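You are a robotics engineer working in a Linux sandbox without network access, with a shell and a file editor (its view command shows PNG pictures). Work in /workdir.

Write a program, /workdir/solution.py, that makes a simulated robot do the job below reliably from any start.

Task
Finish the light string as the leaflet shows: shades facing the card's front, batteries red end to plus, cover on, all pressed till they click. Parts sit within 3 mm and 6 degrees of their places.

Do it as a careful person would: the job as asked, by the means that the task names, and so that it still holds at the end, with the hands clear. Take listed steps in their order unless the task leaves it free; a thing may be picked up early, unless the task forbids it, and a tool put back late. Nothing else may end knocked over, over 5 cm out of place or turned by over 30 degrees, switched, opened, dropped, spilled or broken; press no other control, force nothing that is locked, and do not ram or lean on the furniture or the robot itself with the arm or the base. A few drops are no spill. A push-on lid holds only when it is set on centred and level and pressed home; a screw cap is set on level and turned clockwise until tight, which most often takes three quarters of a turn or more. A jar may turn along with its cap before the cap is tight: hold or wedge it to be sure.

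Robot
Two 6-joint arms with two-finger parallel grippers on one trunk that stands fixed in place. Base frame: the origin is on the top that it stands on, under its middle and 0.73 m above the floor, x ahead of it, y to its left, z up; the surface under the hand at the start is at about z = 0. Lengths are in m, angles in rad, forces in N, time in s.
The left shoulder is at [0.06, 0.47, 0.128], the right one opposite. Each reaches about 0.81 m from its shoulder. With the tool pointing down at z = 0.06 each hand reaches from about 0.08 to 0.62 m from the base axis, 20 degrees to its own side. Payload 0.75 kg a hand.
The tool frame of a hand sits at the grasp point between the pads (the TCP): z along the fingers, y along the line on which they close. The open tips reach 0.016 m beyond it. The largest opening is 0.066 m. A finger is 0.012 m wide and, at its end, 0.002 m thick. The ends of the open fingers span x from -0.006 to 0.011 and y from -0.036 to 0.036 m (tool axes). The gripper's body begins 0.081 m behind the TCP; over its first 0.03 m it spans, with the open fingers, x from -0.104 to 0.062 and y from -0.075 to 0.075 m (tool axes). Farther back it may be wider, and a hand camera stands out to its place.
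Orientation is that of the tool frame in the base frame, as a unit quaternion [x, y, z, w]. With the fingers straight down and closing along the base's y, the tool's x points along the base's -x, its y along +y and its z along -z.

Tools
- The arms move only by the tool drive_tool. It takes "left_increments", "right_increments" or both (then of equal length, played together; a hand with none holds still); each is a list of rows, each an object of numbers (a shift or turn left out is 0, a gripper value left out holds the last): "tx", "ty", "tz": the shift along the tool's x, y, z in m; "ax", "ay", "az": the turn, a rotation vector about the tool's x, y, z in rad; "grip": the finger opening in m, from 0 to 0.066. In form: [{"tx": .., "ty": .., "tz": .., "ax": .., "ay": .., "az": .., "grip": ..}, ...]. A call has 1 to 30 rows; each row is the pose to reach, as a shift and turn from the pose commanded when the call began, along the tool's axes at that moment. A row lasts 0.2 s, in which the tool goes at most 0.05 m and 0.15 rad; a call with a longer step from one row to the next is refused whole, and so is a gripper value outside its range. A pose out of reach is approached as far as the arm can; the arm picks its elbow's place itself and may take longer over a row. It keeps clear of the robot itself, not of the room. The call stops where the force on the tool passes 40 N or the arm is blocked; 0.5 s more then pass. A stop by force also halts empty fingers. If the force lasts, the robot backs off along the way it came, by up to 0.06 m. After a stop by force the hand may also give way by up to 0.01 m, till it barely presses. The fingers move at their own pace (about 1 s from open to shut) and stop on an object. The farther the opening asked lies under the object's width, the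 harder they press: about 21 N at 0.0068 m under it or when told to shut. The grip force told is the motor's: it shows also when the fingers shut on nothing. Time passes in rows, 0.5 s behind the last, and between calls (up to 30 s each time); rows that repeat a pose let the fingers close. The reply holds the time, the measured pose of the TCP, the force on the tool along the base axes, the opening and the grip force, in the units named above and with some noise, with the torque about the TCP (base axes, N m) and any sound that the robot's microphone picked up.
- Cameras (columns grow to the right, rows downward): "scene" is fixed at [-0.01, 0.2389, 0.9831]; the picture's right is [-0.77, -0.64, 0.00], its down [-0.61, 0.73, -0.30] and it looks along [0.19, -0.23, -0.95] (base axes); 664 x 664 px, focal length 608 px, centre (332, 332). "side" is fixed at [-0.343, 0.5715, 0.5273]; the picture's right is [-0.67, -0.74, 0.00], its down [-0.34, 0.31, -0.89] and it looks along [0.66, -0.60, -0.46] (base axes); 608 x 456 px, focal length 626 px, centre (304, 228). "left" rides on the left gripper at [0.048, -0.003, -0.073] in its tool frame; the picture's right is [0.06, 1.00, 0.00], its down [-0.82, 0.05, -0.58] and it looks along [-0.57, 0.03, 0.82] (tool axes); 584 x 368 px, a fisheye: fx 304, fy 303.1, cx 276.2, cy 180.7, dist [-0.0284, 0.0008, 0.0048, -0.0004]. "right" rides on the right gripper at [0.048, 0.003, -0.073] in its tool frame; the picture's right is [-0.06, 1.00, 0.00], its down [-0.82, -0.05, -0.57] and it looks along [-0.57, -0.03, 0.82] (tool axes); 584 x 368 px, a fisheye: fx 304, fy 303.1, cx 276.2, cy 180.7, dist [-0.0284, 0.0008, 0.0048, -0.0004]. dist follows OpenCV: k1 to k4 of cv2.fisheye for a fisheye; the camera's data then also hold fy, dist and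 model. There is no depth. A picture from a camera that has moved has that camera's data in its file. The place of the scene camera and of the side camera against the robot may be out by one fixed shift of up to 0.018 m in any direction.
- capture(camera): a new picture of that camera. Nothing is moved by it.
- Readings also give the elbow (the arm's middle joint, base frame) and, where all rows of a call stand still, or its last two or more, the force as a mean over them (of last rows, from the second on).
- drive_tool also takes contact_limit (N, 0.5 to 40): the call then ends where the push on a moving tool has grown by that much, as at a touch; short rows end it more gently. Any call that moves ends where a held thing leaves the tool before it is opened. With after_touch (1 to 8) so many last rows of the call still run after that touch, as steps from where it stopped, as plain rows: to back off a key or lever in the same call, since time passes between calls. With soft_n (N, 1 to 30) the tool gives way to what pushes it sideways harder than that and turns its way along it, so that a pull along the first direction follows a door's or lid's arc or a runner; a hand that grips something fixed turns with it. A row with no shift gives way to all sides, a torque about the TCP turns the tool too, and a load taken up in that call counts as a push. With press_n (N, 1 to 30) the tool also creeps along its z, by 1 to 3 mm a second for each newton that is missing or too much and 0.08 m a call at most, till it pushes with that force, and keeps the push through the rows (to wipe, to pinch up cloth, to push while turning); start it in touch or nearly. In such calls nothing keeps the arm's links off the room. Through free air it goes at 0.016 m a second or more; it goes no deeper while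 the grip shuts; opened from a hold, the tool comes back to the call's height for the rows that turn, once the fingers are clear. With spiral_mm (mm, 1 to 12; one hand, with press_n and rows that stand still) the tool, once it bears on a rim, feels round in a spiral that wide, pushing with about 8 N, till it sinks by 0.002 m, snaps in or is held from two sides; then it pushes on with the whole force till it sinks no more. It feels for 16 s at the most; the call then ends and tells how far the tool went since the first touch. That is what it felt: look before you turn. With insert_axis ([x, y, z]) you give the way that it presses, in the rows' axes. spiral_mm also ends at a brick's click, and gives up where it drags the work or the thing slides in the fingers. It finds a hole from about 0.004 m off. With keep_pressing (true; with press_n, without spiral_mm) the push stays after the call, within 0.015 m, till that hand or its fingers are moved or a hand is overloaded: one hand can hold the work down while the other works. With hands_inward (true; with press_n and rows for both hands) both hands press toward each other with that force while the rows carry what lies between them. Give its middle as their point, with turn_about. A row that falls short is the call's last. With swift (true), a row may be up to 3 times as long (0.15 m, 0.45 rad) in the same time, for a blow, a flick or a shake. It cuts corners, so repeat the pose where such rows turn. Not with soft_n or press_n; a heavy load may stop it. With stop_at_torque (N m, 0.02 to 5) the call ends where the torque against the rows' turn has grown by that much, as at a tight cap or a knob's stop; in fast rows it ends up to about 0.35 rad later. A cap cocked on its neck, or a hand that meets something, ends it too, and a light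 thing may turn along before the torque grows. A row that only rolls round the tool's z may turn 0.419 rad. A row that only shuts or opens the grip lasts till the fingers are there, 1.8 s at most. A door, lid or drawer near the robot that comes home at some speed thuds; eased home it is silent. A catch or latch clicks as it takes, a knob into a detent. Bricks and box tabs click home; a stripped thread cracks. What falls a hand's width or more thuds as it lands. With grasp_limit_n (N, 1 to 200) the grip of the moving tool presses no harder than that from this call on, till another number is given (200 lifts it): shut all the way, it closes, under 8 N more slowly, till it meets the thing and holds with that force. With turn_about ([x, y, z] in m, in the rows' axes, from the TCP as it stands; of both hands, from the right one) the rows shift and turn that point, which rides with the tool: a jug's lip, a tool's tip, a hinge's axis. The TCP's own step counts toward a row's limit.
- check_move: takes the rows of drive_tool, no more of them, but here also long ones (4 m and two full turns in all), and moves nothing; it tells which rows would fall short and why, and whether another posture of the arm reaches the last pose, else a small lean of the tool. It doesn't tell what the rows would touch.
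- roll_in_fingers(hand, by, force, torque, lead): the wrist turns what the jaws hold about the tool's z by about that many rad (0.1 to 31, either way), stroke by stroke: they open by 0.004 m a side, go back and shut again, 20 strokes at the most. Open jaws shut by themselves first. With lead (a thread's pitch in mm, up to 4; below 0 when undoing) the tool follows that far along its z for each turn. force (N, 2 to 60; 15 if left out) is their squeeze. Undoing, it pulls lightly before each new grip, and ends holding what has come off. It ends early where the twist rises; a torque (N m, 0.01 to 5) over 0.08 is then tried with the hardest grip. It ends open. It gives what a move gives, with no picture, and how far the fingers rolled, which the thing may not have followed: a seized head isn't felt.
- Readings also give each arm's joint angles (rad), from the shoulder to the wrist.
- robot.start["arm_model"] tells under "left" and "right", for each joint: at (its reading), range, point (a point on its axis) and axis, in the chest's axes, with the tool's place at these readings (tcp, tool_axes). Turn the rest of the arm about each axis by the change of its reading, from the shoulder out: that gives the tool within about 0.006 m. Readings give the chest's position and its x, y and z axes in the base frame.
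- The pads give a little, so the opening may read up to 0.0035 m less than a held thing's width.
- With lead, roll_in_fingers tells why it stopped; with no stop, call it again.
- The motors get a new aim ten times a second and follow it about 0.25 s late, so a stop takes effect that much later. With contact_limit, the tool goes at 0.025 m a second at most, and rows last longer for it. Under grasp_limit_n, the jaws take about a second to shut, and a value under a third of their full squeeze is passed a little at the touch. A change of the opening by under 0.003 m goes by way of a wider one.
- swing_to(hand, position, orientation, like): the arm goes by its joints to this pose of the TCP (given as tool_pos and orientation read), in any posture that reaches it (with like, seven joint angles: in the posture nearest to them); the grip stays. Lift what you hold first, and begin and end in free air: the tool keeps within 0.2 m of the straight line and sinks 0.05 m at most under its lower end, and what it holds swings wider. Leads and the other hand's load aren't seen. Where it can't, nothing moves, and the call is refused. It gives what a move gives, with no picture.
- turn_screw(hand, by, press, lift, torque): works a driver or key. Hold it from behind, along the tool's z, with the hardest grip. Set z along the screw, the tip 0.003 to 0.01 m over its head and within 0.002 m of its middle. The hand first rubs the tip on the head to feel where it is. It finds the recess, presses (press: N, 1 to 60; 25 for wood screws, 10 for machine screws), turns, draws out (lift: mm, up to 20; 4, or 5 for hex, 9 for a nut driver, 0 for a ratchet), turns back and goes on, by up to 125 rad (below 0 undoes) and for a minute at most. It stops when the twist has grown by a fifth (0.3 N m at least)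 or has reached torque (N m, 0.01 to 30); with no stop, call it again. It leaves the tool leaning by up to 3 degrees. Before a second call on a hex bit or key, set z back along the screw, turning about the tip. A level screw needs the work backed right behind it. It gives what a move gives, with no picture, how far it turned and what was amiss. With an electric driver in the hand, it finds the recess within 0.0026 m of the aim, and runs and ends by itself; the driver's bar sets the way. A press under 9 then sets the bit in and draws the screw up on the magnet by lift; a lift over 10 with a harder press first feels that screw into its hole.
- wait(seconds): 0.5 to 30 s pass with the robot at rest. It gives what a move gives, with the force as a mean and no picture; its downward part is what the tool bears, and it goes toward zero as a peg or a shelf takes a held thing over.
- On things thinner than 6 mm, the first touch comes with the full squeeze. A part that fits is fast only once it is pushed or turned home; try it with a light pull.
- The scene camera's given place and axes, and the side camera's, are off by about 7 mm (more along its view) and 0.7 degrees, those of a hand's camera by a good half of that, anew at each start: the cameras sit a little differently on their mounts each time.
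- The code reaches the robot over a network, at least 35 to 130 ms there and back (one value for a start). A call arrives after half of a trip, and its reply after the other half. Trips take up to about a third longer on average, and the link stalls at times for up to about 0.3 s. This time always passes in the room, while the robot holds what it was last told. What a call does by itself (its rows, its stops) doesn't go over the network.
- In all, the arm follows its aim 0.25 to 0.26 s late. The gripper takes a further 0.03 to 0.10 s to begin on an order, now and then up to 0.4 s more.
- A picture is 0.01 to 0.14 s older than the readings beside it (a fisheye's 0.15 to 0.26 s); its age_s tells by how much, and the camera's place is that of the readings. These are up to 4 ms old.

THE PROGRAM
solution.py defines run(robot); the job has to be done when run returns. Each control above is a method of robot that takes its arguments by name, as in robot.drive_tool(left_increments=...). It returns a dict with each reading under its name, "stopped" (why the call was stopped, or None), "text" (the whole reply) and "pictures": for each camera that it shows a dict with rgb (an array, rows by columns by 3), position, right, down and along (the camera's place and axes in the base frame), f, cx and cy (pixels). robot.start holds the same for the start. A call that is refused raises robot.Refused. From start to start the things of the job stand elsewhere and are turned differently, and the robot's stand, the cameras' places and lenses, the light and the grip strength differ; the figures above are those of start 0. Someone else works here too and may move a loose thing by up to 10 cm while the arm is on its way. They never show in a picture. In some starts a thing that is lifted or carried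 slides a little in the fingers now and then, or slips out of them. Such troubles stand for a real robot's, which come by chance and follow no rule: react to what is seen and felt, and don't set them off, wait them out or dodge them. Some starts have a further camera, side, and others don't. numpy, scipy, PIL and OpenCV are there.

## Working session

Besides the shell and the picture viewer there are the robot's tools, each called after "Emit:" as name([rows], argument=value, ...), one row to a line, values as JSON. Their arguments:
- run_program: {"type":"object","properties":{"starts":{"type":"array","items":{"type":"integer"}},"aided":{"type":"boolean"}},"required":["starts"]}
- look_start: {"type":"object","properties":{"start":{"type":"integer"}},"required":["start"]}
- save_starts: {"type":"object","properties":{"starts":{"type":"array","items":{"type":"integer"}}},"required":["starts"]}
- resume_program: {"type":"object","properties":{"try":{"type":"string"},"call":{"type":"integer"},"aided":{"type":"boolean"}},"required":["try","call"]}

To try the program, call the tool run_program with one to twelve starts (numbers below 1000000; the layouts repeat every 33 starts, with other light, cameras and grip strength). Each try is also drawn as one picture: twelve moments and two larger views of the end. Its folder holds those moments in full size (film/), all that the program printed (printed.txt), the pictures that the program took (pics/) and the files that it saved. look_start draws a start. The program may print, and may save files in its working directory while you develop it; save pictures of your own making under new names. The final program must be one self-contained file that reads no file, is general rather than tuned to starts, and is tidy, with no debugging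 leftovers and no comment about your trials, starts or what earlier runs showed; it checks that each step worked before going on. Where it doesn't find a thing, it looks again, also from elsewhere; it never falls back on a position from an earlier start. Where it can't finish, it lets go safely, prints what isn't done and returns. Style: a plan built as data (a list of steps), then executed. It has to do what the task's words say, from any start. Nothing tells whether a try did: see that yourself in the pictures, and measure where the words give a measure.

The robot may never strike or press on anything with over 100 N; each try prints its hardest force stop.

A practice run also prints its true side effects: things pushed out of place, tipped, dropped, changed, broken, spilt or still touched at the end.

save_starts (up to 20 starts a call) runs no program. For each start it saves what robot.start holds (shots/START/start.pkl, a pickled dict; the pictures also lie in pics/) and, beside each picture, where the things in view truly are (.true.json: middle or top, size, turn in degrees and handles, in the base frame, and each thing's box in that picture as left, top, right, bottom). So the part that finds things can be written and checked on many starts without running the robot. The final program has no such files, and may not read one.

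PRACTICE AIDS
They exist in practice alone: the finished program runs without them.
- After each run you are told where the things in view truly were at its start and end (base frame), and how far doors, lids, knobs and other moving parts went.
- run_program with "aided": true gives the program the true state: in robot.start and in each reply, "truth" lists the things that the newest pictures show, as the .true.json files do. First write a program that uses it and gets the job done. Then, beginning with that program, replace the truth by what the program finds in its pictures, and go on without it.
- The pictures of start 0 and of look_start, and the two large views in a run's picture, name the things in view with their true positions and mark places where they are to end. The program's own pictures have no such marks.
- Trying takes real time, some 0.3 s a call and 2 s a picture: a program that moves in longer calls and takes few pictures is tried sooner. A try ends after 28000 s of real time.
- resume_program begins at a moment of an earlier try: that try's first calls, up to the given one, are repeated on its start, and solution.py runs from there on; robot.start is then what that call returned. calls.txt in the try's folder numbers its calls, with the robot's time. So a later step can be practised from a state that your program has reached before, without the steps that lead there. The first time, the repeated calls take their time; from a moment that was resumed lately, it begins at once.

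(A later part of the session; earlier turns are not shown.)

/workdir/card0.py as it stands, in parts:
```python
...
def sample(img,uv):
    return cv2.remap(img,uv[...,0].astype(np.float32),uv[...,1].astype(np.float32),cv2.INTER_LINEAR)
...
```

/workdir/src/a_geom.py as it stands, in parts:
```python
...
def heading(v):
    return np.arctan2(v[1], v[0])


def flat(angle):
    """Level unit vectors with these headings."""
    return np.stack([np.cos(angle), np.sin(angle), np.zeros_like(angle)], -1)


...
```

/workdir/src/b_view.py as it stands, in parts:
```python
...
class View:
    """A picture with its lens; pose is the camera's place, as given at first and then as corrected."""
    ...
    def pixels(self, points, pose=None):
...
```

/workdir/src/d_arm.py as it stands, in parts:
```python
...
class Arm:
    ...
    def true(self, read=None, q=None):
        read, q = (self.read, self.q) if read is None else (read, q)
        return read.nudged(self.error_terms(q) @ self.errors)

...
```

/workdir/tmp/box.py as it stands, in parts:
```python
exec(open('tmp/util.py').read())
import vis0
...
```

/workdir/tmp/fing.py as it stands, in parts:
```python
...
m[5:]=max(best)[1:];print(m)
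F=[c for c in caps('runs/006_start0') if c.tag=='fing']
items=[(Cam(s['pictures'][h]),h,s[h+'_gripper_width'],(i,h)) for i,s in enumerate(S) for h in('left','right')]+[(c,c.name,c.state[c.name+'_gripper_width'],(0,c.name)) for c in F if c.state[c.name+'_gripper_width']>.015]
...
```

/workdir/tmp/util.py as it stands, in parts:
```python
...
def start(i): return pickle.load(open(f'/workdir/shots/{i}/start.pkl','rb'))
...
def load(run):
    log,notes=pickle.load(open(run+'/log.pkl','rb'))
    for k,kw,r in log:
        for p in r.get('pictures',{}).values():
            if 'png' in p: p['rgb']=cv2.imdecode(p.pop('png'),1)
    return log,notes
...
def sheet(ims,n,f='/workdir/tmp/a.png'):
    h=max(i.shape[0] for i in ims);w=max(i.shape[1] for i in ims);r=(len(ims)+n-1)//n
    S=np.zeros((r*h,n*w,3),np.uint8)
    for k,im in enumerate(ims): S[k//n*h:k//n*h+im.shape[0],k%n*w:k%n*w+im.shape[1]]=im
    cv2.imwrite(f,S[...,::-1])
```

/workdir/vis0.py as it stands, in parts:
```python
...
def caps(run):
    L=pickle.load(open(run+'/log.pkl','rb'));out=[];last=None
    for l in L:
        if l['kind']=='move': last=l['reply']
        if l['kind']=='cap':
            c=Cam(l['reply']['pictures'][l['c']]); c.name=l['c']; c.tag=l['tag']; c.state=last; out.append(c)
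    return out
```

View /workdir/tmp/a.png

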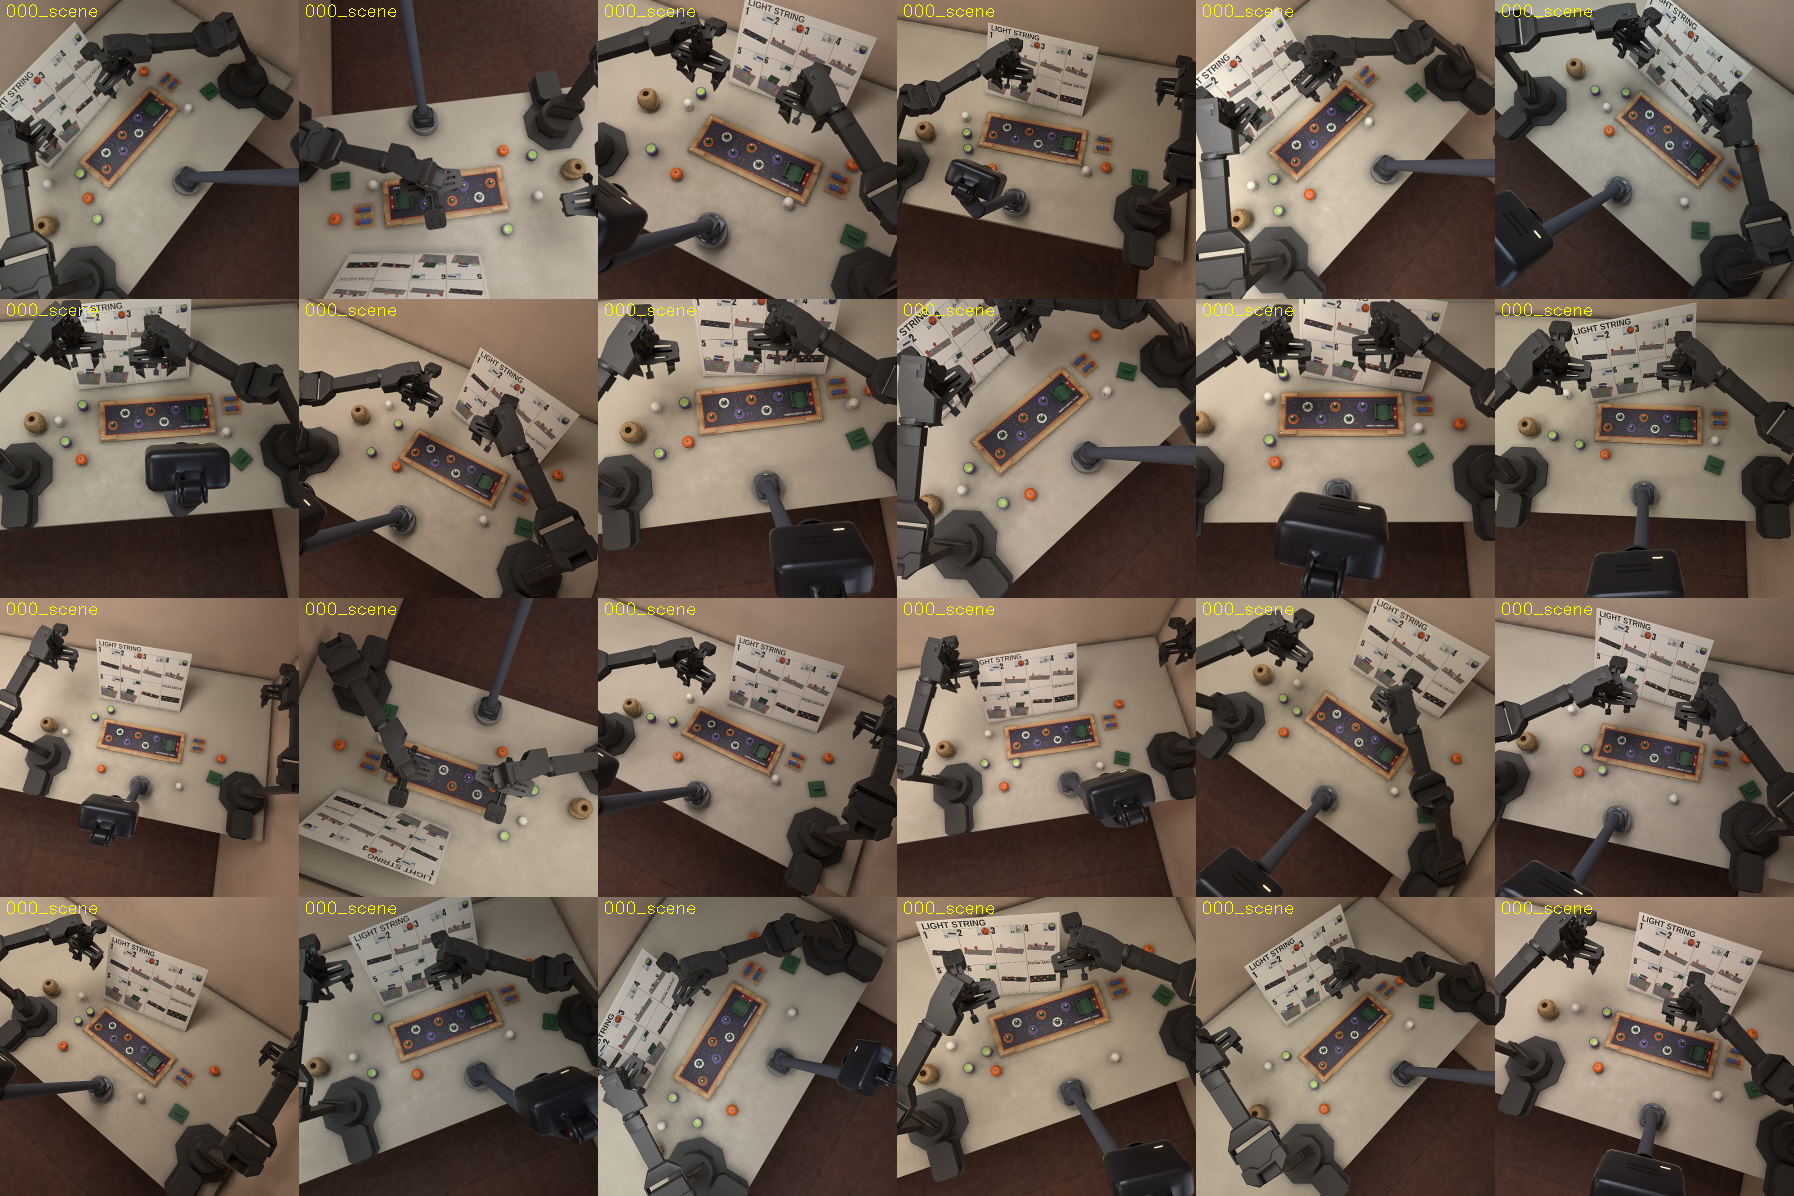

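```bash
cd /workdir; cat >> tmp/util.py <<'E'
def things(i):
    out=[]
    for f in sorted(glob.glob(f'/workdir/shots/{i}/pics/*.true.json')):
        for t in json.load(open(f))['things']:
            if not any(o['name']==t['name'] and np.allclose(o['centre'],t['centre'],atol=.004) for o in out): out.append(t)
    return out
def named(i,n): return [t for t in things(i) if n in t['name']]
E
cat > tmp/t.py <<'E'
exec(open('tmp/util.py').read())
ims=[]
for i in (0,1,3,6,12,14,15,16,17,18,9,11):
    st=start(i)
    c=(named(i,'card') or [{'centre':[0,0]}])[0]['centre']
    v=View(st['pictures']['scene'])
    xs=np.arange(.8,-.2,-.003);ys=np.arange(-.2,-.85,-.002)
    g=np.stack(np.meshgrid(xs,ys,[0.],indexing='ij'),-1)[:,:,0]
    im=v.sample(v.pixels(g)).clip(0,255).astype(np.uint8).copy()
    for y in np.arange(-.5,-.8,-.05):
        j=int((-.2-y)/.002);im[::6,j]=(0,255,255)
    cv2.putText(im,f'{i} {c[0]} {c[1]}',(2,15),0,.5,(255,255,0))
    ims.append(im)
sheet(ims,4)
for i in range(33):
    c=(named(i,'card') or [{'centre':[0,0]}])[0]['centre']
    s=''
    for t in things(i):
        if 'cover' in t['name'] or 'shade' in t['name']:
            p=np.array(t['centre'][:2]);sh=np.array([.06,.47*np.sign(p[1]-c[1])]);d=p-sh
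            if np.linalg.norm(d)<.25 or p[0]<.12: s+=f" {t['name'][:3]}({p[0]},{p[1]}) r{np.linalg.norm(d):.3f} az{np.degrees(heading(d)):.0f} y{t['yaw']:.0f}"
    print(i,c[:2],s)
E
python3 tmp/t.py
```

```text
0 [0.275, -0.01]  cau(0.157,0.301) r0.195 az-60 y-120 bat(0.151,-0.359) r0.144 az51 y-103
1 [0.275, 0.04]  pum(0.146,0.265) r0.222 az-67 y-43 cau(0.177,0.36) r0.161 az-43 y-145 bat(0.177,-0.312) r0.197 az53 y-90
2 [0.275, -0.01]  pum(0.109,0.184) r0.290 az-80 y-67 cau(0.144,0.299) r0.191 az-64 y-124 bat(0.17,-0.382) r0.141 az39 y-90
3 [0.275, -0.01]  pum(0.112,0.116) r0.358 az-82 y-97 pum(0.209,-0.311) r0.218 az47 y18 bat(0.197,-0.444) r0.139 az11 y-177
4 [0.275, 0.04]  pum(0.131,0.246) r0.235 az-72 y102 cau(0.167,0.359) r0.154 az-46 y-86 bat(0.118,-0.323) r0.158 az68 y-95
5 [0.275, -0.01]  cau(0.231,0.328) r0.222 az-40 y-74 bat(0.085,-0.317) r0.155 az81 y-53
6 [0.225, -0.01]  pum(0.084,0.264) r0.207 az-83 y-118 gho(0.144,-0.247) r0.238 az69 y-105 cau(0.15,0.317) r0.178 az-60 y-91 gho(0.229,0.338) r0.214 az-38 y-44 bat(0.045,-0.289) r0.182 az95 y-51
7 [0.275, -0.06]  gho(0.142,-0.257) r0.228 az69 y-99 cau(0.166,0.25) r0.244 az-64 y-73 bat(0.192,-0.399) r0.150 az28 y-79
8 [0.275, -0.01]  gho(0.239,-0.321) r0.233 az40 y-99 cau(0.15,0.33) r0.166 az-57 y-73 pum(0.28,-0.392) r0.233 az20 y-147 bat(0.12,-0.322) r0.160 az68 y-76
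9 [0.225, 0.04]  pum(0.035,0.214) r0.257 az-96 y-66 cau(0.071,0.297) r0.173 az-86 y-58 gho(0.188,0.366) r0.165 az-39 y-71 cau(0.23,0.307) r0.236 az-44 y-85 bat(0.134,-0.328) r0.160 az62 y32
10 [0.275, -0.01]  pum(0.105,0.201) r0.273 az-81 y-35 pum(0.233,-0.399) r0.187 az22 y-102 bat(0.133,-0.266) r0.217 az70 y-60
11 [0.275, -0.01]  cau(0.209,0.356) r0.188 az-37 y158 cau(0.177,0.251) r0.248 az-62 y-87 bat(0.121,-0.264) r0.215 az74 y-109
12 [0, 0]  pum(0.047,0.198) r0.272 az-93 y-69 gho(0.038,-0.175) r0.296 az94 y172 pum(0.206,-0.352) r0.188 az39 y-101 gho(0.191,0.412) r0.143 az-24 y45 bat(0.11,-0.336) r0.143 az70 y-102
13 [0.275, -0.06]  gho(0.218,-0.327) r0.213 az42 y-140 pum(0.289,-0.462) r0.229 az2 y-113 bat(0.118,-0.345) r0.138 az65 y-176
14 [0.275, -0.01]  pum(0.104,0.152) r0.321 az-82 y-50 cau(0.204,0.349) r0.188 az-40 y-104 bat(0.233,-0.408) r0.184 az20 y-59
15 [0.225, 0.04]  pum(0.031,0.274) r0.198 az-98 y153 gho(0.056,-0.142) r0.328 az91 y-145 cau(0.14,0.344) r0.149 az-58 y129 bat(0.076,-0.25) r0.221 az86 y-110
16 [0.275, 0.04]  pum(0.115,0.281) r0.197 az-74 y-105 cau(0.223,0.364) r0.194 az-33 y-98 cau(0.213,0.288) r0.238 az-50 y76 bat(0.17,-0.353) r0.161 az47 y-51
17 [0.275, -0.06]  gho(0.115,-0.183) r0.292 az79 y-46 bat(0.205,-0.459) r0.145 az4 y-51
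18 [0.225, 0.04]  pum(0.038,0.256) r0.215 az-96 y50 gho(0.075,-0.151) r0.319 az87 y-145 cau(0.166,0.286) r0.212 az-60 y-89 gho(0.27,0.36) r0.237 az-28 y-39 bat(0.12,-0.309) r0.172 az70 y-85
19 [0.225, 0.04]  pum(0.084,0.206) r0.265 az-85 y-105 gho(0.102,-0.169) r0.304 az82 y-90 cau(0.144,0.356) r0.142 az-54 y-81 gho(0.224,0.404) r0.177 az-22 y-67 bat(0.094,-0.342) r0.132 az75 y-27
20 [0.225, 0.04]  pum(0.06,0.234) r0.236 az-90 y-87 gho(0.057,-0.176) r0.294 az91 y-105 cau(0.141,0.334) r0.158 az-59 y-117 gho(0.241,0.406) r0.192 az-19 y-64 bat(0.155,-0.336) r0.164 az55 y-83
21 [0.275, -0.01]  gho(0.068,-0.182) r0.288 az88 y-35 cau(0.195,0.312) r0.208 az-49 y-121 bat(0.224,-0.436) r0.167 az12 y-146
22 [0.275, 0.04]  pum(0.125,0.313) r0.170 az-68 y42 gho(0.119,-0.175) r0.301 az79 y-86 bat(0.137,-0.317) r0.171 az63 y-145
23 [0.275, 0.04]  pum(0.115,0.24) r0.236 az-77 y-52 cau(0.201,0.286) r0.232 az-53 y-122 bat(0.209,-0.329) r0.205 az43 y-57
24 [0.275, -0.01]  pum(0.125,0.248) r0.231 az-74 y-47 gho(0.159,-0.284) r0.211 az62 y28 cau(0.162,0.326) r0.176 az-55 y-90 pum(0.259,-0.383) r0.217 az24 y-145 bat(0.174,-0.372) r0.150 az41 y-74
25 [0.275, 0.04]  pum(0.12,0.279) r0.200 az-73 y-58 gho(0.094,-0.162) r0.310 az84 y160 cau(0.147,0.347) r0.151 az-55 y-78 bat(0.153,-0.335) r0.164 az55 y-139
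26 [0.275, -0.01]  gho(0.108,-0.19) r0.284 az80 y-89 cau(0.165,0.315) r0.187 az-56 y-63 bat(0.195,-0.402) r0.151 az27 y-76
27 [0.275, 0.04]  pum(0.099,0.209) r0.264 az-82 y-92 cau(0.166,0.372) r0.144 az-43 y-126 bat(0.117,-0.319) r0.161 az69 y-99
28 [0.275, -0.01]  pum(0.095,0.216) r0.256 az-82 y41 cau(0.151,0.292) r0.200 az-63 y-122 pum(0.278,-0.412) r0.226 az15 y-102 gho(0.241,0.325) r0.232 az-39 y-35 bat(0.196,-0.385) r0.160 az32 y-92
29 [0.275, -0.01]  cau(0.197,0.3) r0.218 az-51 y-79 pum(0.272,-0.387) r0.228 az21 y-90 bat(0.105,-0.331) r0.146 az72 y-92
30 [0.275, -0.01]  pum(0.173,0.252) r0.246 az-63 y-10 cau(0.161,0.321) r0.180 az-56 y-74 bat(0.103,-0.307) r0.169 az75 y-37
31 [0, 0]  pum(0.067,0.222) r0.248 az-88 y-47 gho(0.092,-0.122) r0.349 az85 y38 cau(0.072,0.309) r0.161 az-86 y-156 pum(0.147,-0.363) r0.138 az51 y-106 gho(0.205,0.339) r0.195 az-42 y-76 bat(0.098,-0.213) r0.260 az82 y-96
32 [0.275, -0.01]  pum(0.149,0.258) r0.230 az-67 y37 cau(0.205,0.328) r0.203 az-44 y-91 bat(0.117,-0.349) r0.134 az65 y146
```

View /workdir/tmp/a.png

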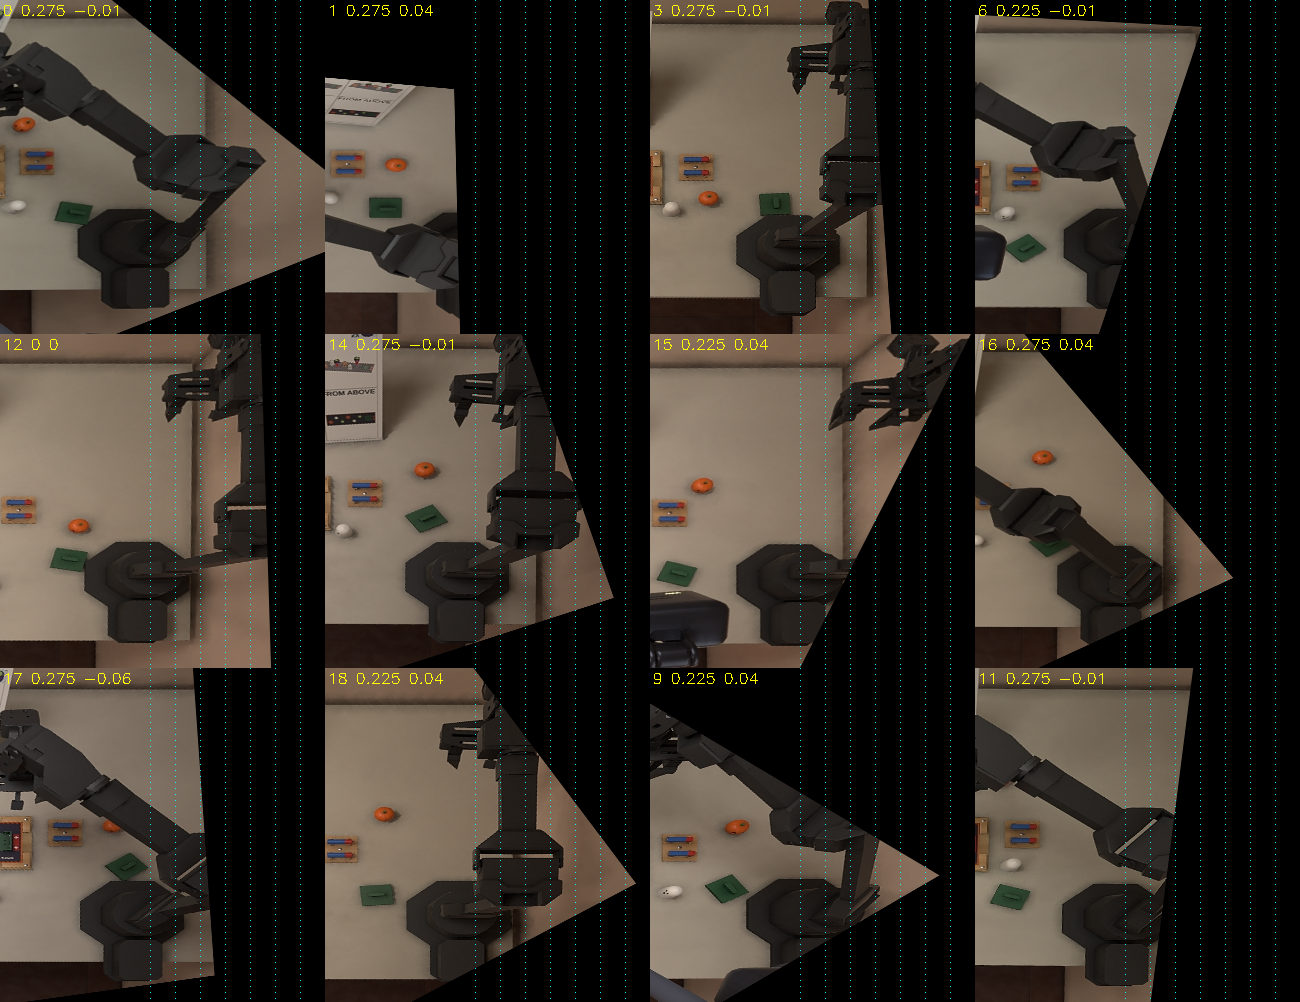

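```bash
cd /workdir
cat > tmp/t.py <<'E'
exec(open('tmp/util.py').read())
log,notes=load('runs/009_start1')
ims=[]
for n in notes:
    im=log[n[0]][2]['pictures']['right']['rgb'].copy();cv2.putText(im,f'{n[0]} n{n[4]}',(2,20),0,.7,(255,255,0),2);ims.append(im)
print(len(ims))
sheet([ims[k] for k in (1,2,3,5,7,8,9,10,11,17,19,20,22,24,26)],3)
E
python3 tmp/t.py
```

```text
32
```

View /workdir/tmp/a.png

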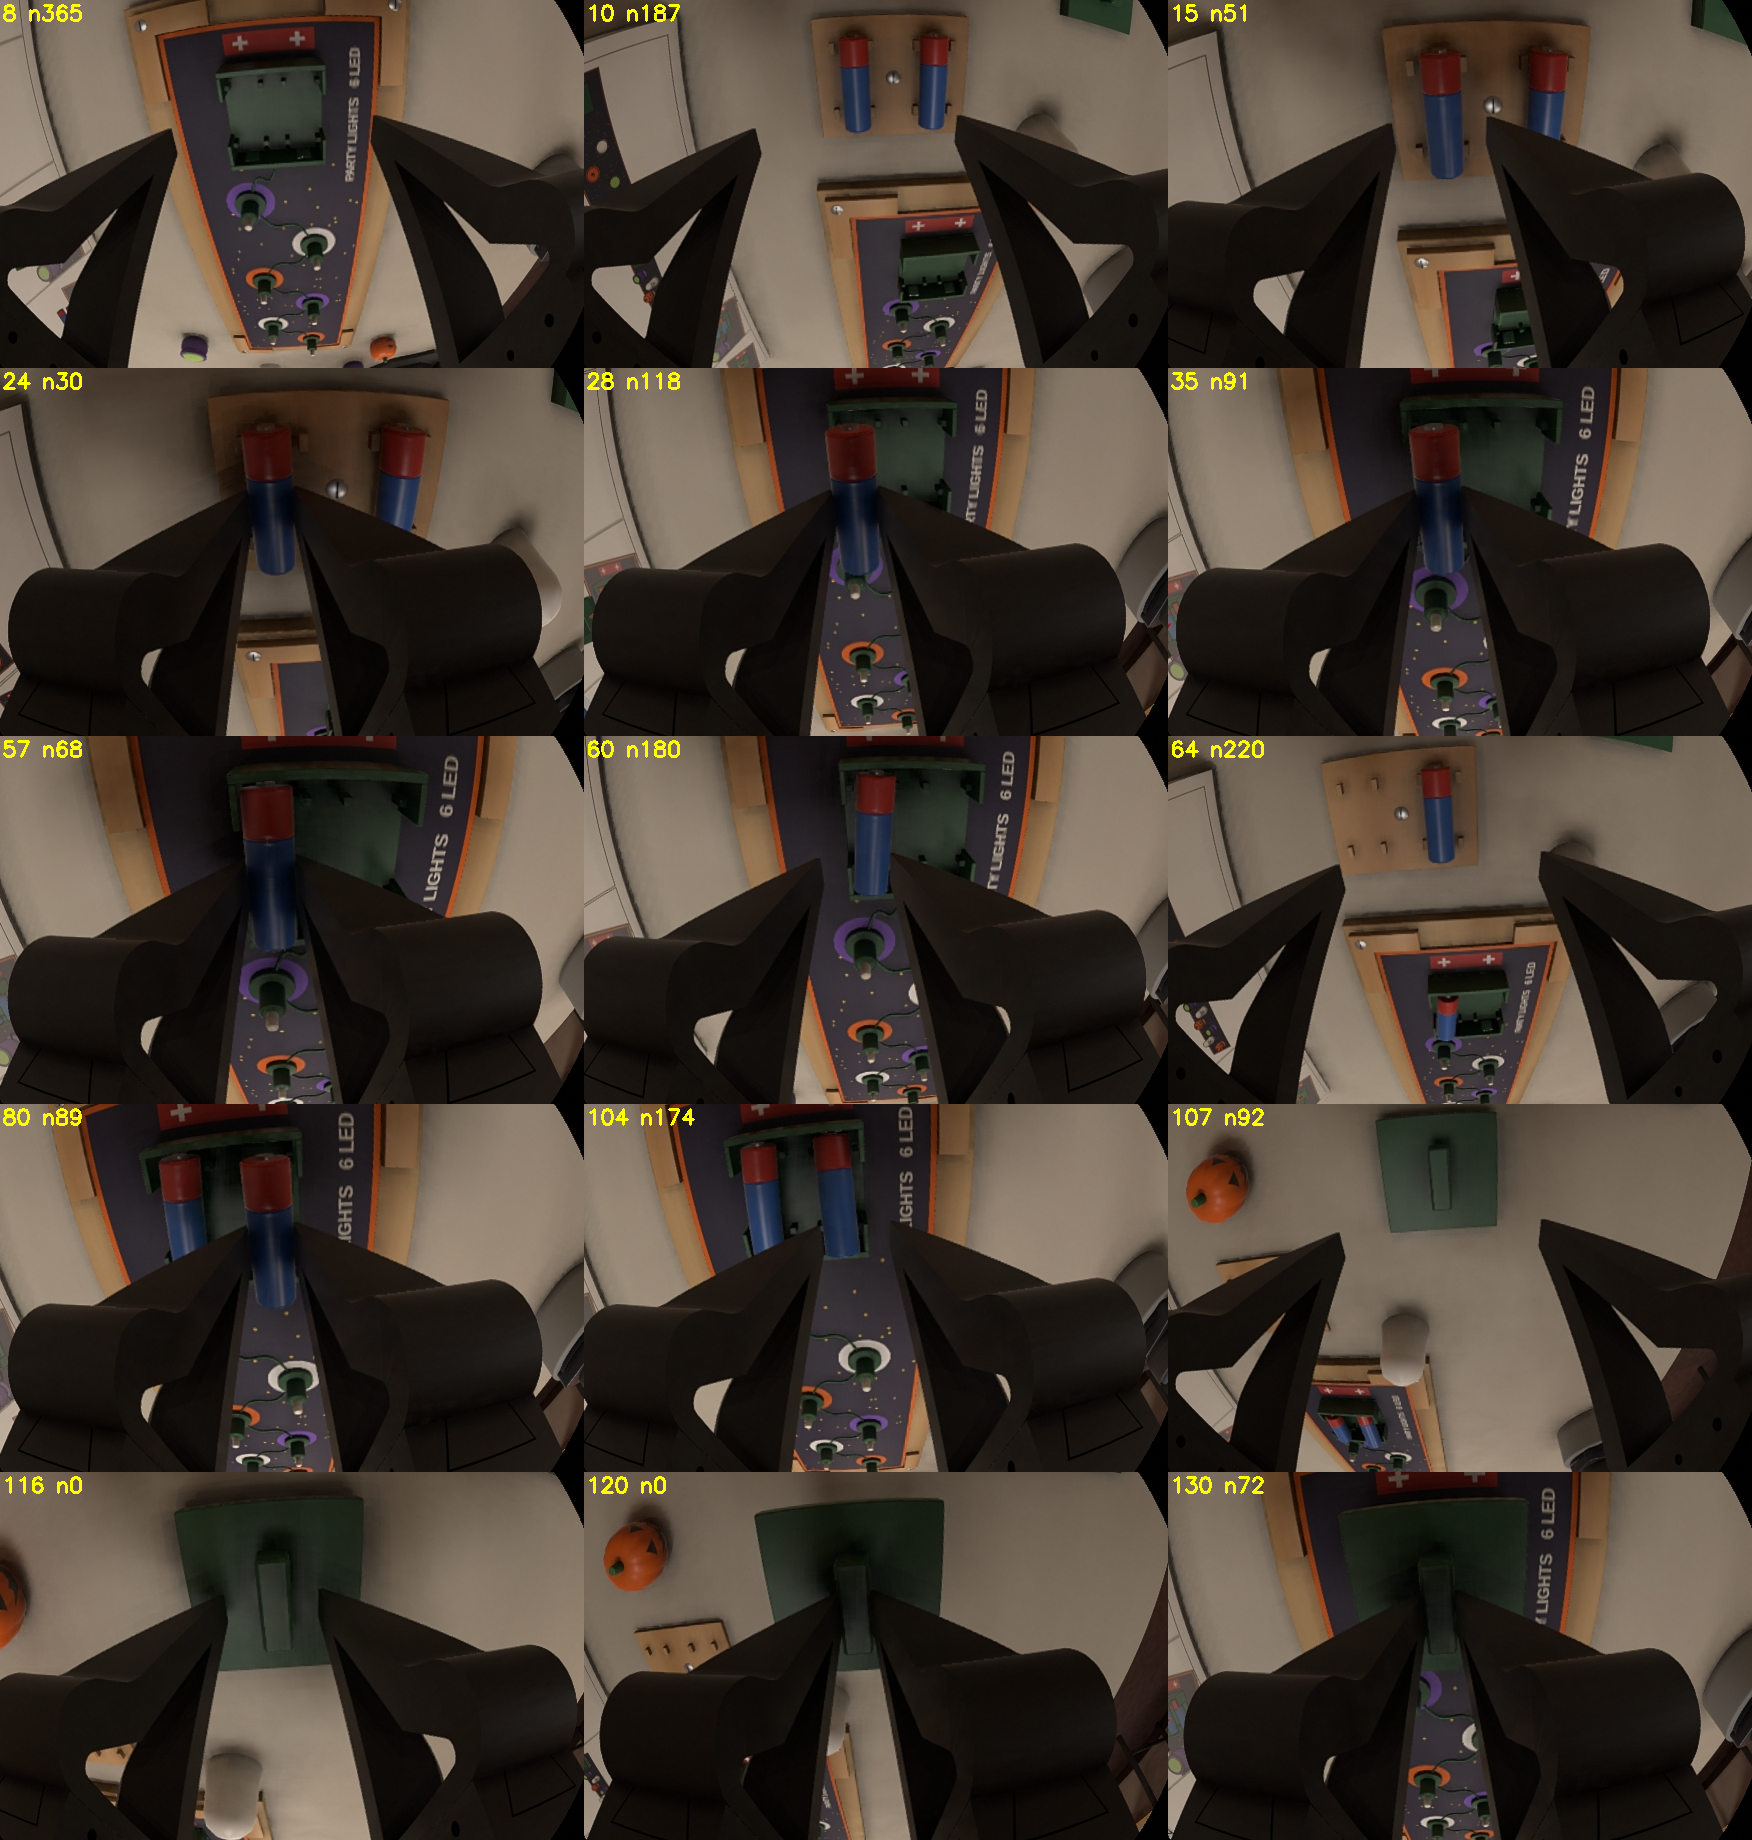

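```bash
cd /workdir; cat > tmp/t.py <<'E'
exec(open('tmp/util.py').read())
im=np.full((900,1400,3),255,np.uint8)
P=lambda x,y:(int(750-y*1000),int(560-x*1000))
for i in range(33):
    c=named(i,'card');c=np.array(c[0]['centre']) if c else np.array([.225,.04,0])
    for t in things(i):
        x,y=(np.array(t['centre'])-c)[:2]
        if 'leaflet' in t['name']:
            print(i,round(x,3),round(y,3),t['yaw'],t['size'],end=' | ')
            a=np.radians(t['yaw']);u=flat(a)[:2];w=flat(a+np.pi/2)[:2]
            q=[np.array([x,y])+u*.21*s-w*.0965 for s in(-1,1)]
            cv2.line(im,P(*q[0]),P(*q[1]),(150,150,150),1);cv2.putText(im,str(i),P(*q[1]),0,.35,(100,100,100))
            best=[]
            for o in things(i):
                if 'shade' in o['name'] or 'batt' in o['name']:
                    d=np.array(o['centre'])[:2]-np.array(t['centre'])[:2]
                    best.append((round(np.hypot(max(abs(d@u)-.21,0),max(abs(d@w)-.0965,0)),3),o['name'][:3],round(abs(d@u)-.21,3),round(d@w+.0965,3),o['yaw']))
            print(min(best))
        col={'pum':(255,120,0),'gho':(0,160,160),'cau':(120,0,200),'bal':(120,90,30),'battery':(0,0,255),'battery cover':(0,120,0)}.get(t['name'],None) or {'pum':(255,120,0),'gho':(0,160,160),'cau':(120,0,200),'bal':(120,90,30)}.get(t['name'][:3])
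        if col:
            cv2.circle(im,P(x,y),4,col,-1);cv2.putText(im,str(i),P(x,y-.005),0,.33,col)
            if t['name'][:3] in('pum','gho'):
                f=flat(np.radians(t['yaw']-90));cv2.line(im,P(x,y),P(x+f[0]*.015,y+f[1]*.015),col,1)
cv2.rectangle(im,P(.075,.205),P(-.075,-.205),(0,0,0),1)
cv2.imwrite('tmp/a.png',im[...,::-1])
E
python3 tmp/t.py
```

```text
0 0.253 0.087 -86.0 [0.42, 0.193, 0.265] | (np.float64(0.061), 'gho', np.float64(0.046), np.float64(-0.04), 52.0)
1 0.266 -0.131 -97.0 [0.42, 0.193, 0.265] | (np.float64(0.098), 'bat', np.float64(-0.039), np.float64(-0.098), -90.0)
2 0.332 0.008 -89.0 [0.42, 0.193, 0.265] | (np.float64(0.115), 'cau', np.float64(0.061), np.float64(-0.097), -99.0)
3 0.245 0.029 -94.0 [0.42, 0.193, 0.265] | (np.float64(0.132), 'bat', np.float64(0.109), np.float64(-0.075), -90.0)
4 0.251 0.073 -88.0 [0.42, 0.193, 0.265] | (np.float64(0.133), 'gho', np.float64(0.049), np.float64(-0.124), -29.0)
5 0.228 0.131 -94.0 [0.42, 0.193, 0.265] | (np.float64(0.112), 'cau', np.float64(-0.115), np.float64(-0.112), -69.0)
6 0.239 0.079 -87.0 [0.42, 0.193, 0.265] | (np.float64(0.073), 'cau', np.float64(-0.016), np.float64(-0.073), -92.0)
7 0.263 -0.101 -104.0 [0.42, 0.193, 0.265] | (np.float64(0.067), 'bat', np.float64(0.012), np.float64(-0.066), -90.0)
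8 0.201 -0.044 -96.0 [0.42, 0.193, 0.265] | (np.float64(0.046), 'bat', np.float64(0.037), np.float64(-0.027), -90.0)
9 0.324 0.043 -84.0 [0.42, 0.193, 0.265] | (np.float64(0.203), 'cau', np.float64(0.046), np.float64(-0.197), -85.0)
10 0.203 -0.081 -99.0 [0.42, 0.193, 0.265] | (np.float64(0.023), 'bat', np.float64(0.007), np.float64(-0.022), -90.0)
11 0.224 0.052 -75.0 [0.42, 0.193, 0.265] | (np.float64(0.052), 'pum', np.float64(0.051), np.float64(-0.012), 154.0)
12 0.283 0.051 -90.0 [0.42, 0.193, 0.265] | (np.float64(0.062), 'cau', np.float64(-0.077), np.float64(-0.062), -74.0)
13 0.256 -0.139 -91.0 [0.42, 0.193, 0.265] | (np.float64(0.103), 'bat', np.float64(-0.063), np.float64(-0.103), -89.0)
14 0.264 -0.092 -84.0 [0.42, 0.193, 0.265] | (np.float64(0.125), 'pum', np.float64(0.072), np.float64(-0.102), 23.0)
15 0.211 0.07 -88.0 [0.42, 0.193, 0.265] | (np.float64(0.059), 'gho', np.float64(0.003), np.float64(-0.059), -92.0)
16 0.328 -0.016 -86.0 [0.42, 0.193, 0.265] | (np.float64(0.173), 'pum', np.float64(0.132), np.float64(-0.112), -111.0)
17 0.318 0.071 -97.0 [0.42, 0.193, 0.265] | (np.float64(0.153), 'gho', np.float64(0.029), np.float64(-0.15), -59.0)
18 0.248 0.067 -76.0 [0.42, 0.193, 0.265] | (np.float64(0.093), 'gho', np.float64(0.085), np.float64(-0.039), -39.0)
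19 0.265 -0.004 -86.0 [0.42, 0.193, 0.265] | (np.float64(0.054), 'cau', np.float64(0.039), np.float64(-0.037), -78.0)
20 0.248 0.111 -85.0 [0.42, 0.193, 0.265] | (np.float64(0.101), 'cau', np.float64(-0.039), np.float64(-0.101), -88.0)
21 0.232 0.108 -105.0 [0.42, 0.193, 0.265] | (np.float64(0.179), 'gho', np.float64(-0.026), np.float64(-0.179), -77.0)
22 0.284 -0.069 -96.0 [0.42, 0.193, 0.265] | (np.float64(0.112), 'bat', np.float64(0.017), np.float64(-0.111), -92.0)
23 0.266 -0.012 -94.0 [0.42, 0.193, 0.265] | (np.float64(0.102), 'pum', np.float64(0.101), np.float64(-0.014), 111.0)
24 0.288 -0.131 -77.0 [0.42, 0.193, 0.265] | (np.float64(0.166), 'bat', np.float64(-0.121), np.float64(-0.166), -90.0)
25 0.249 0.031 -92.0 [0.42, 0.193, 0.265] | (np.float64(0.138), 'bat', np.float64(0.105), np.float64(-0.09), -90.0)
26 0.306 0.137 -102.0 [0.42, 0.193, 0.265] | (np.float64(0.117), 'gho', np.float64(-0.116), np.float64(-0.117), 88.0)
27 0.293 -0.065 -104.0 [0.42, 0.193, 0.265] | (np.float64(0.102), 'bat', np.float64(0.054), np.float64(-0.086), -90.0)
28 0.247 -0.127 -71.0 [0.42, 0.193, 0.265] | (np.float64(0.137), 'bat', np.float64(-0.132), np.float64(-0.137), -90.0)
29 0.259 0.089 -100.0 [0.42, 0.193, 0.265] | (np.float64(0.145), 'cau', np.float64(-0.081), np.float64(-0.145), -87.0)
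30 0.265 -0.015 -89.0 [0.42, 0.193, 0.265] | (np.float64(0.06), 'pum', np.float64(0.057), np.float64(-0.02), -113.0)
31 0.286 0.074 -96.0 [0.42, 0.193, 0.265] | (np.float64(0.088), 'cau', np.float64(-0.052), np.float64(-0.088), -66.0)
32 0.326 0.05 -97.0 [0.42, 0.193, 0.265] | (np.float64(0.123), 'cau', np.float64(-0.013), np.float64(-0.123), -88.0)
```

View /workdir/tmp/a.png

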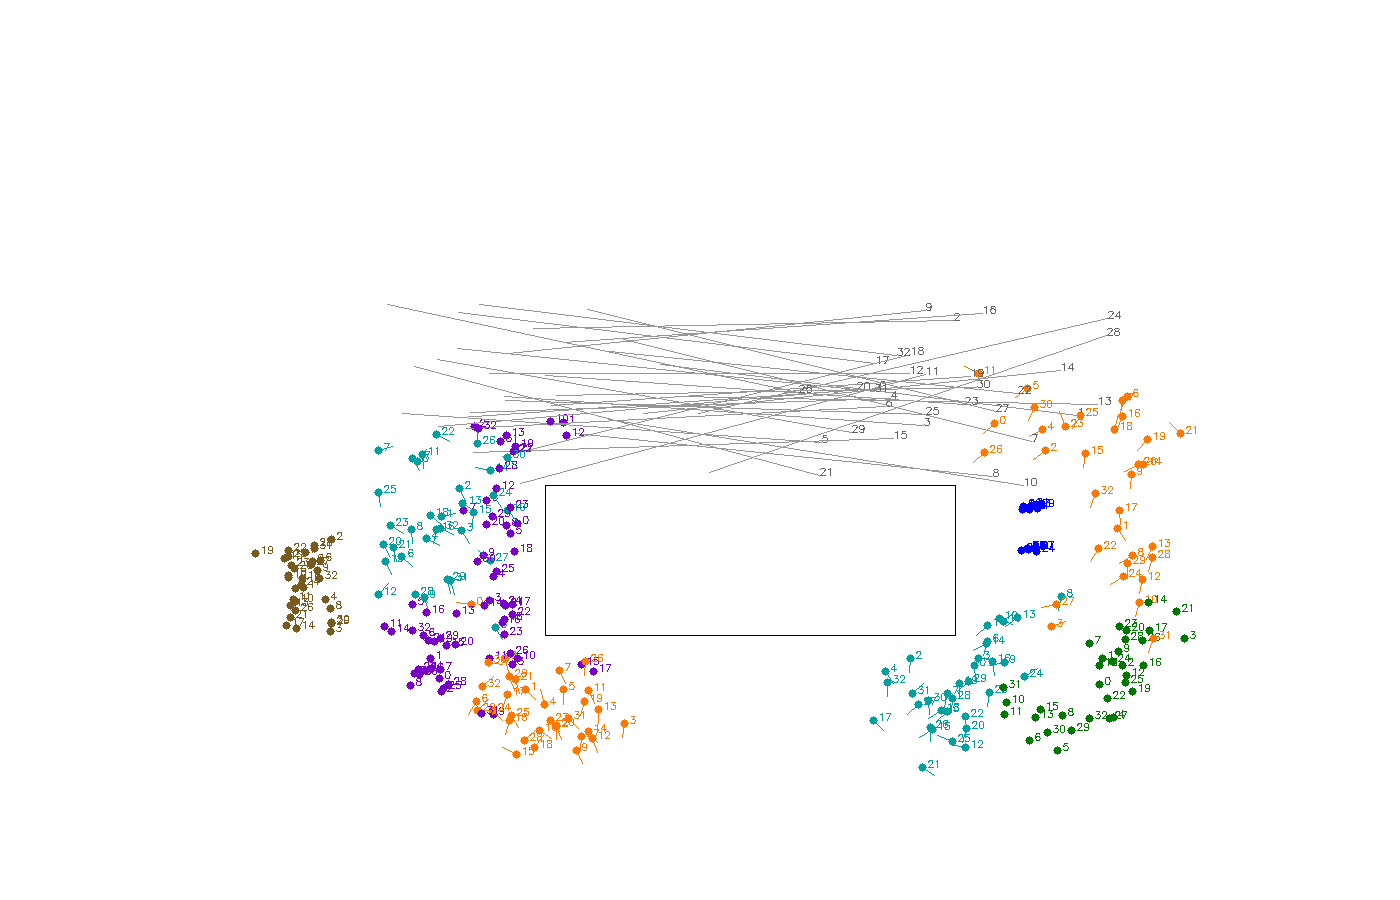

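```bash
cd /workdir
cat > tmp/t.py <<'E'
exec(open('tmp/util.py').read())
import vis0,inspect
print(inspect.getsource(vis0.caps))
log,notes=load('runs/008_start0')
ims=[]
for n in notes:
    im=log[n[0]][2]['pictures'][n[1]]['rgb'].copy();cv2.putText(im,f'{n[0]} n{n[4]}',(2,20),0,.7,(255,255,0),2);ims.append(im)
print(len(ims))
C=vis0.caps('runs/006_start0');print(len(C),type(C[0]),C[0] if not isinstance(C[0],(tuple,list)) else [type(x) for x in C[0]])
sheet(ims[:12],3)
E
python3 tmp/t.py
```

```text
def caps(run):
    L=pickle.load(open(run+'/log.pkl','rb'));out=[];last=None
    for l in L:
        if l['kind']=='move': last=l['reply']
        if l['kind']=='cap':
            c=Cam(l['reply']['pictures'][l['c']]); c.name=l['c']; c.tag=l['tag']; c.state=last; out.append(c)
    return out

10
33 <class 'vis0.Cam'> <vis0.Cam object at 0x7f1a1bb92cf0>
```

View /workdir/tmp/a.png

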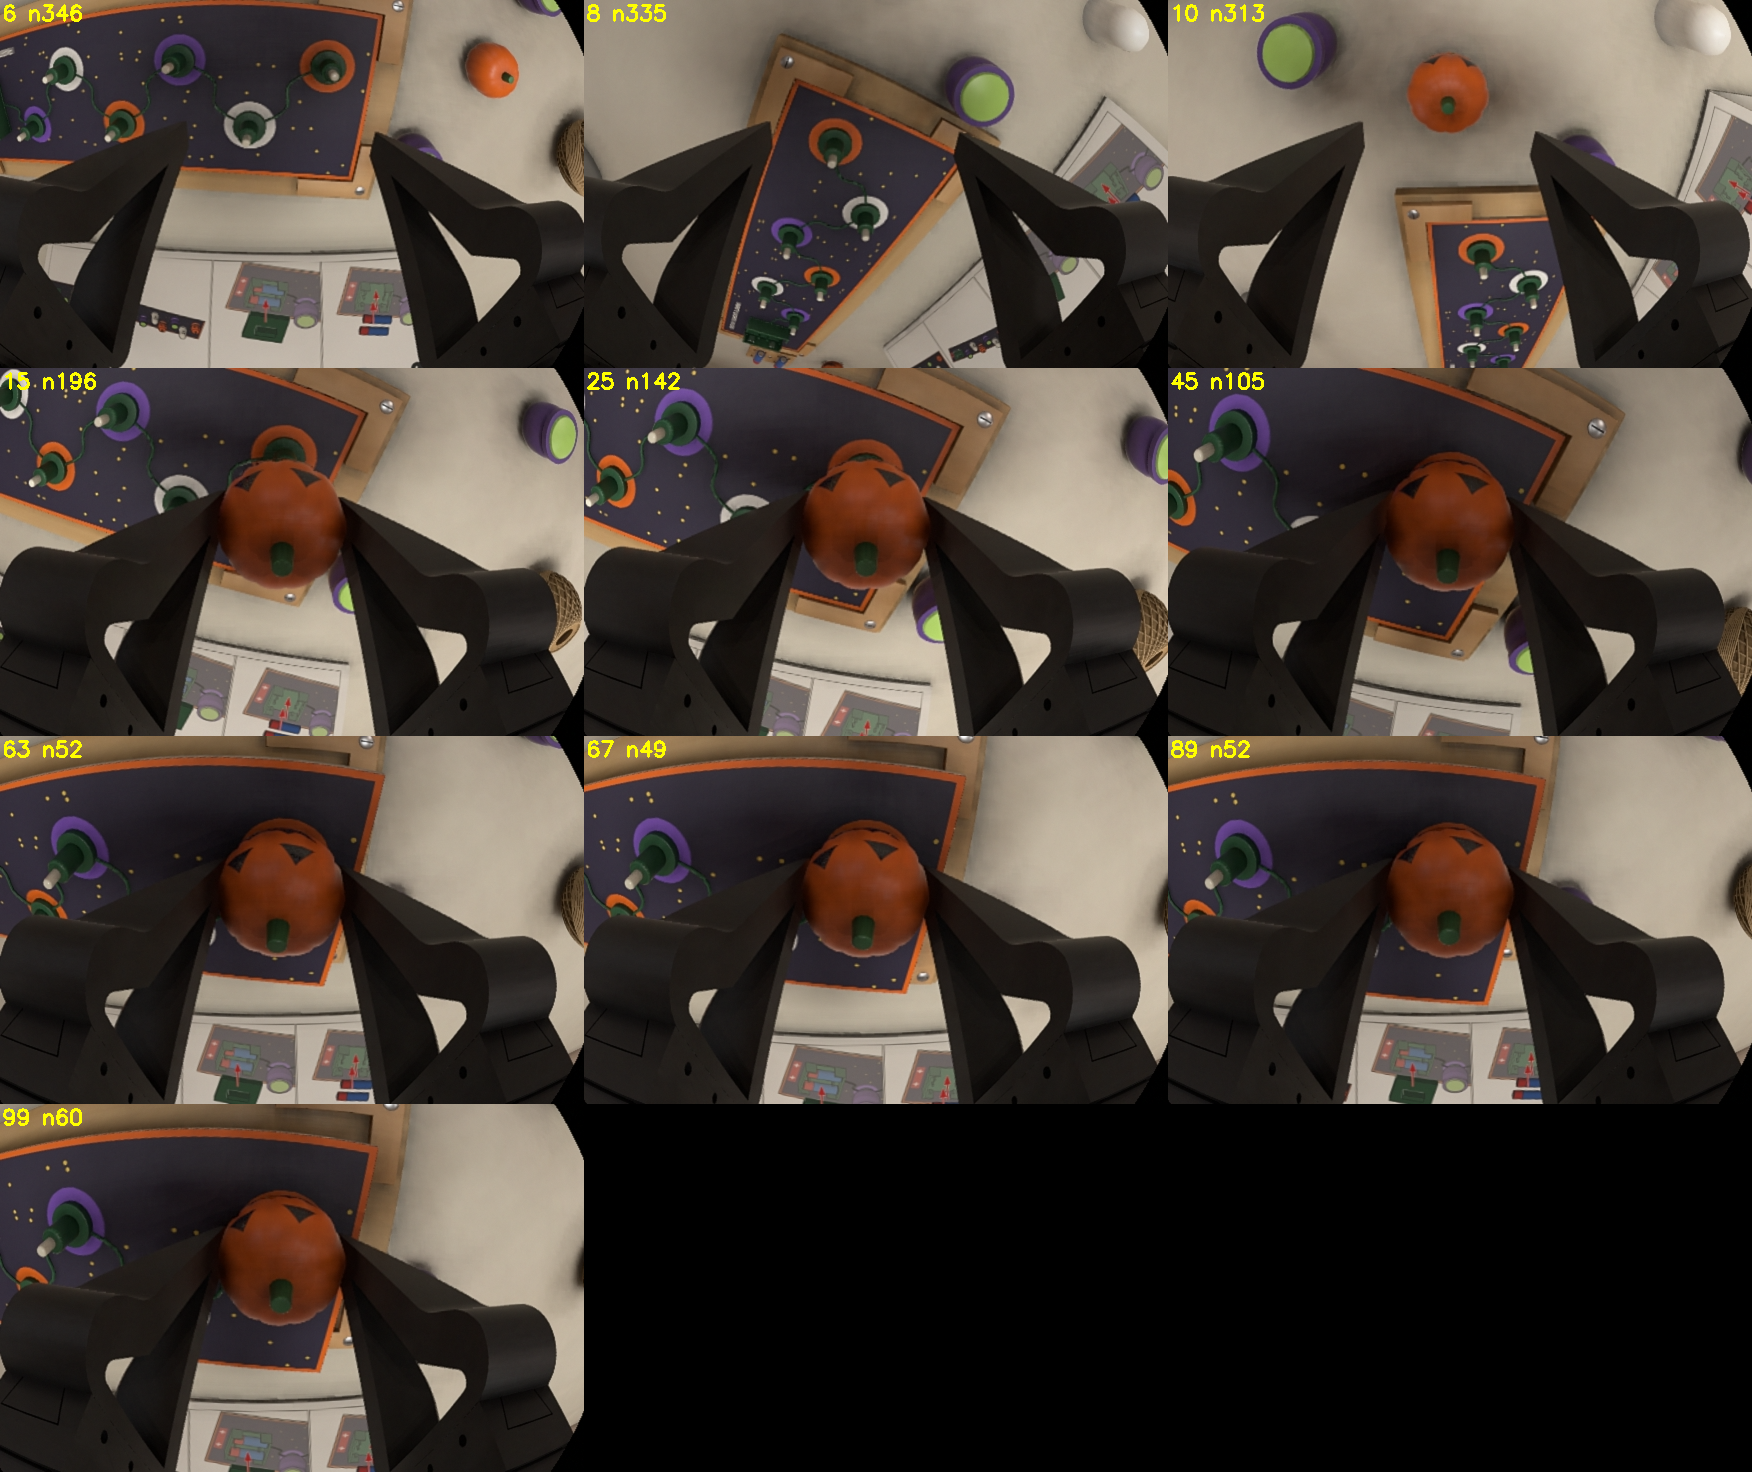

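```bash
cd /workdir; cat > tmp/t.py <<'E'
exec(open('tmp/util.py').read())
L=pickle.load(open('runs/006_start0/log.pkl','rb'))
ims=[]
for l in L:
    if l['kind']=='cap':
        p=l['reply']['pictures'][l['c']]
        im=p['rgb'].copy();cv2.putText(im,f"{len(ims)} {l['tag']}",(2,20),0,.7,(255,255,0),2);ims.append(cv2.resize(im,None,fx=.62,fy=.62,interpolation=cv2.INTER_AREA))
sheet(ims,5)
E
python3 tmp/t.py
```

```text
(no output)
```

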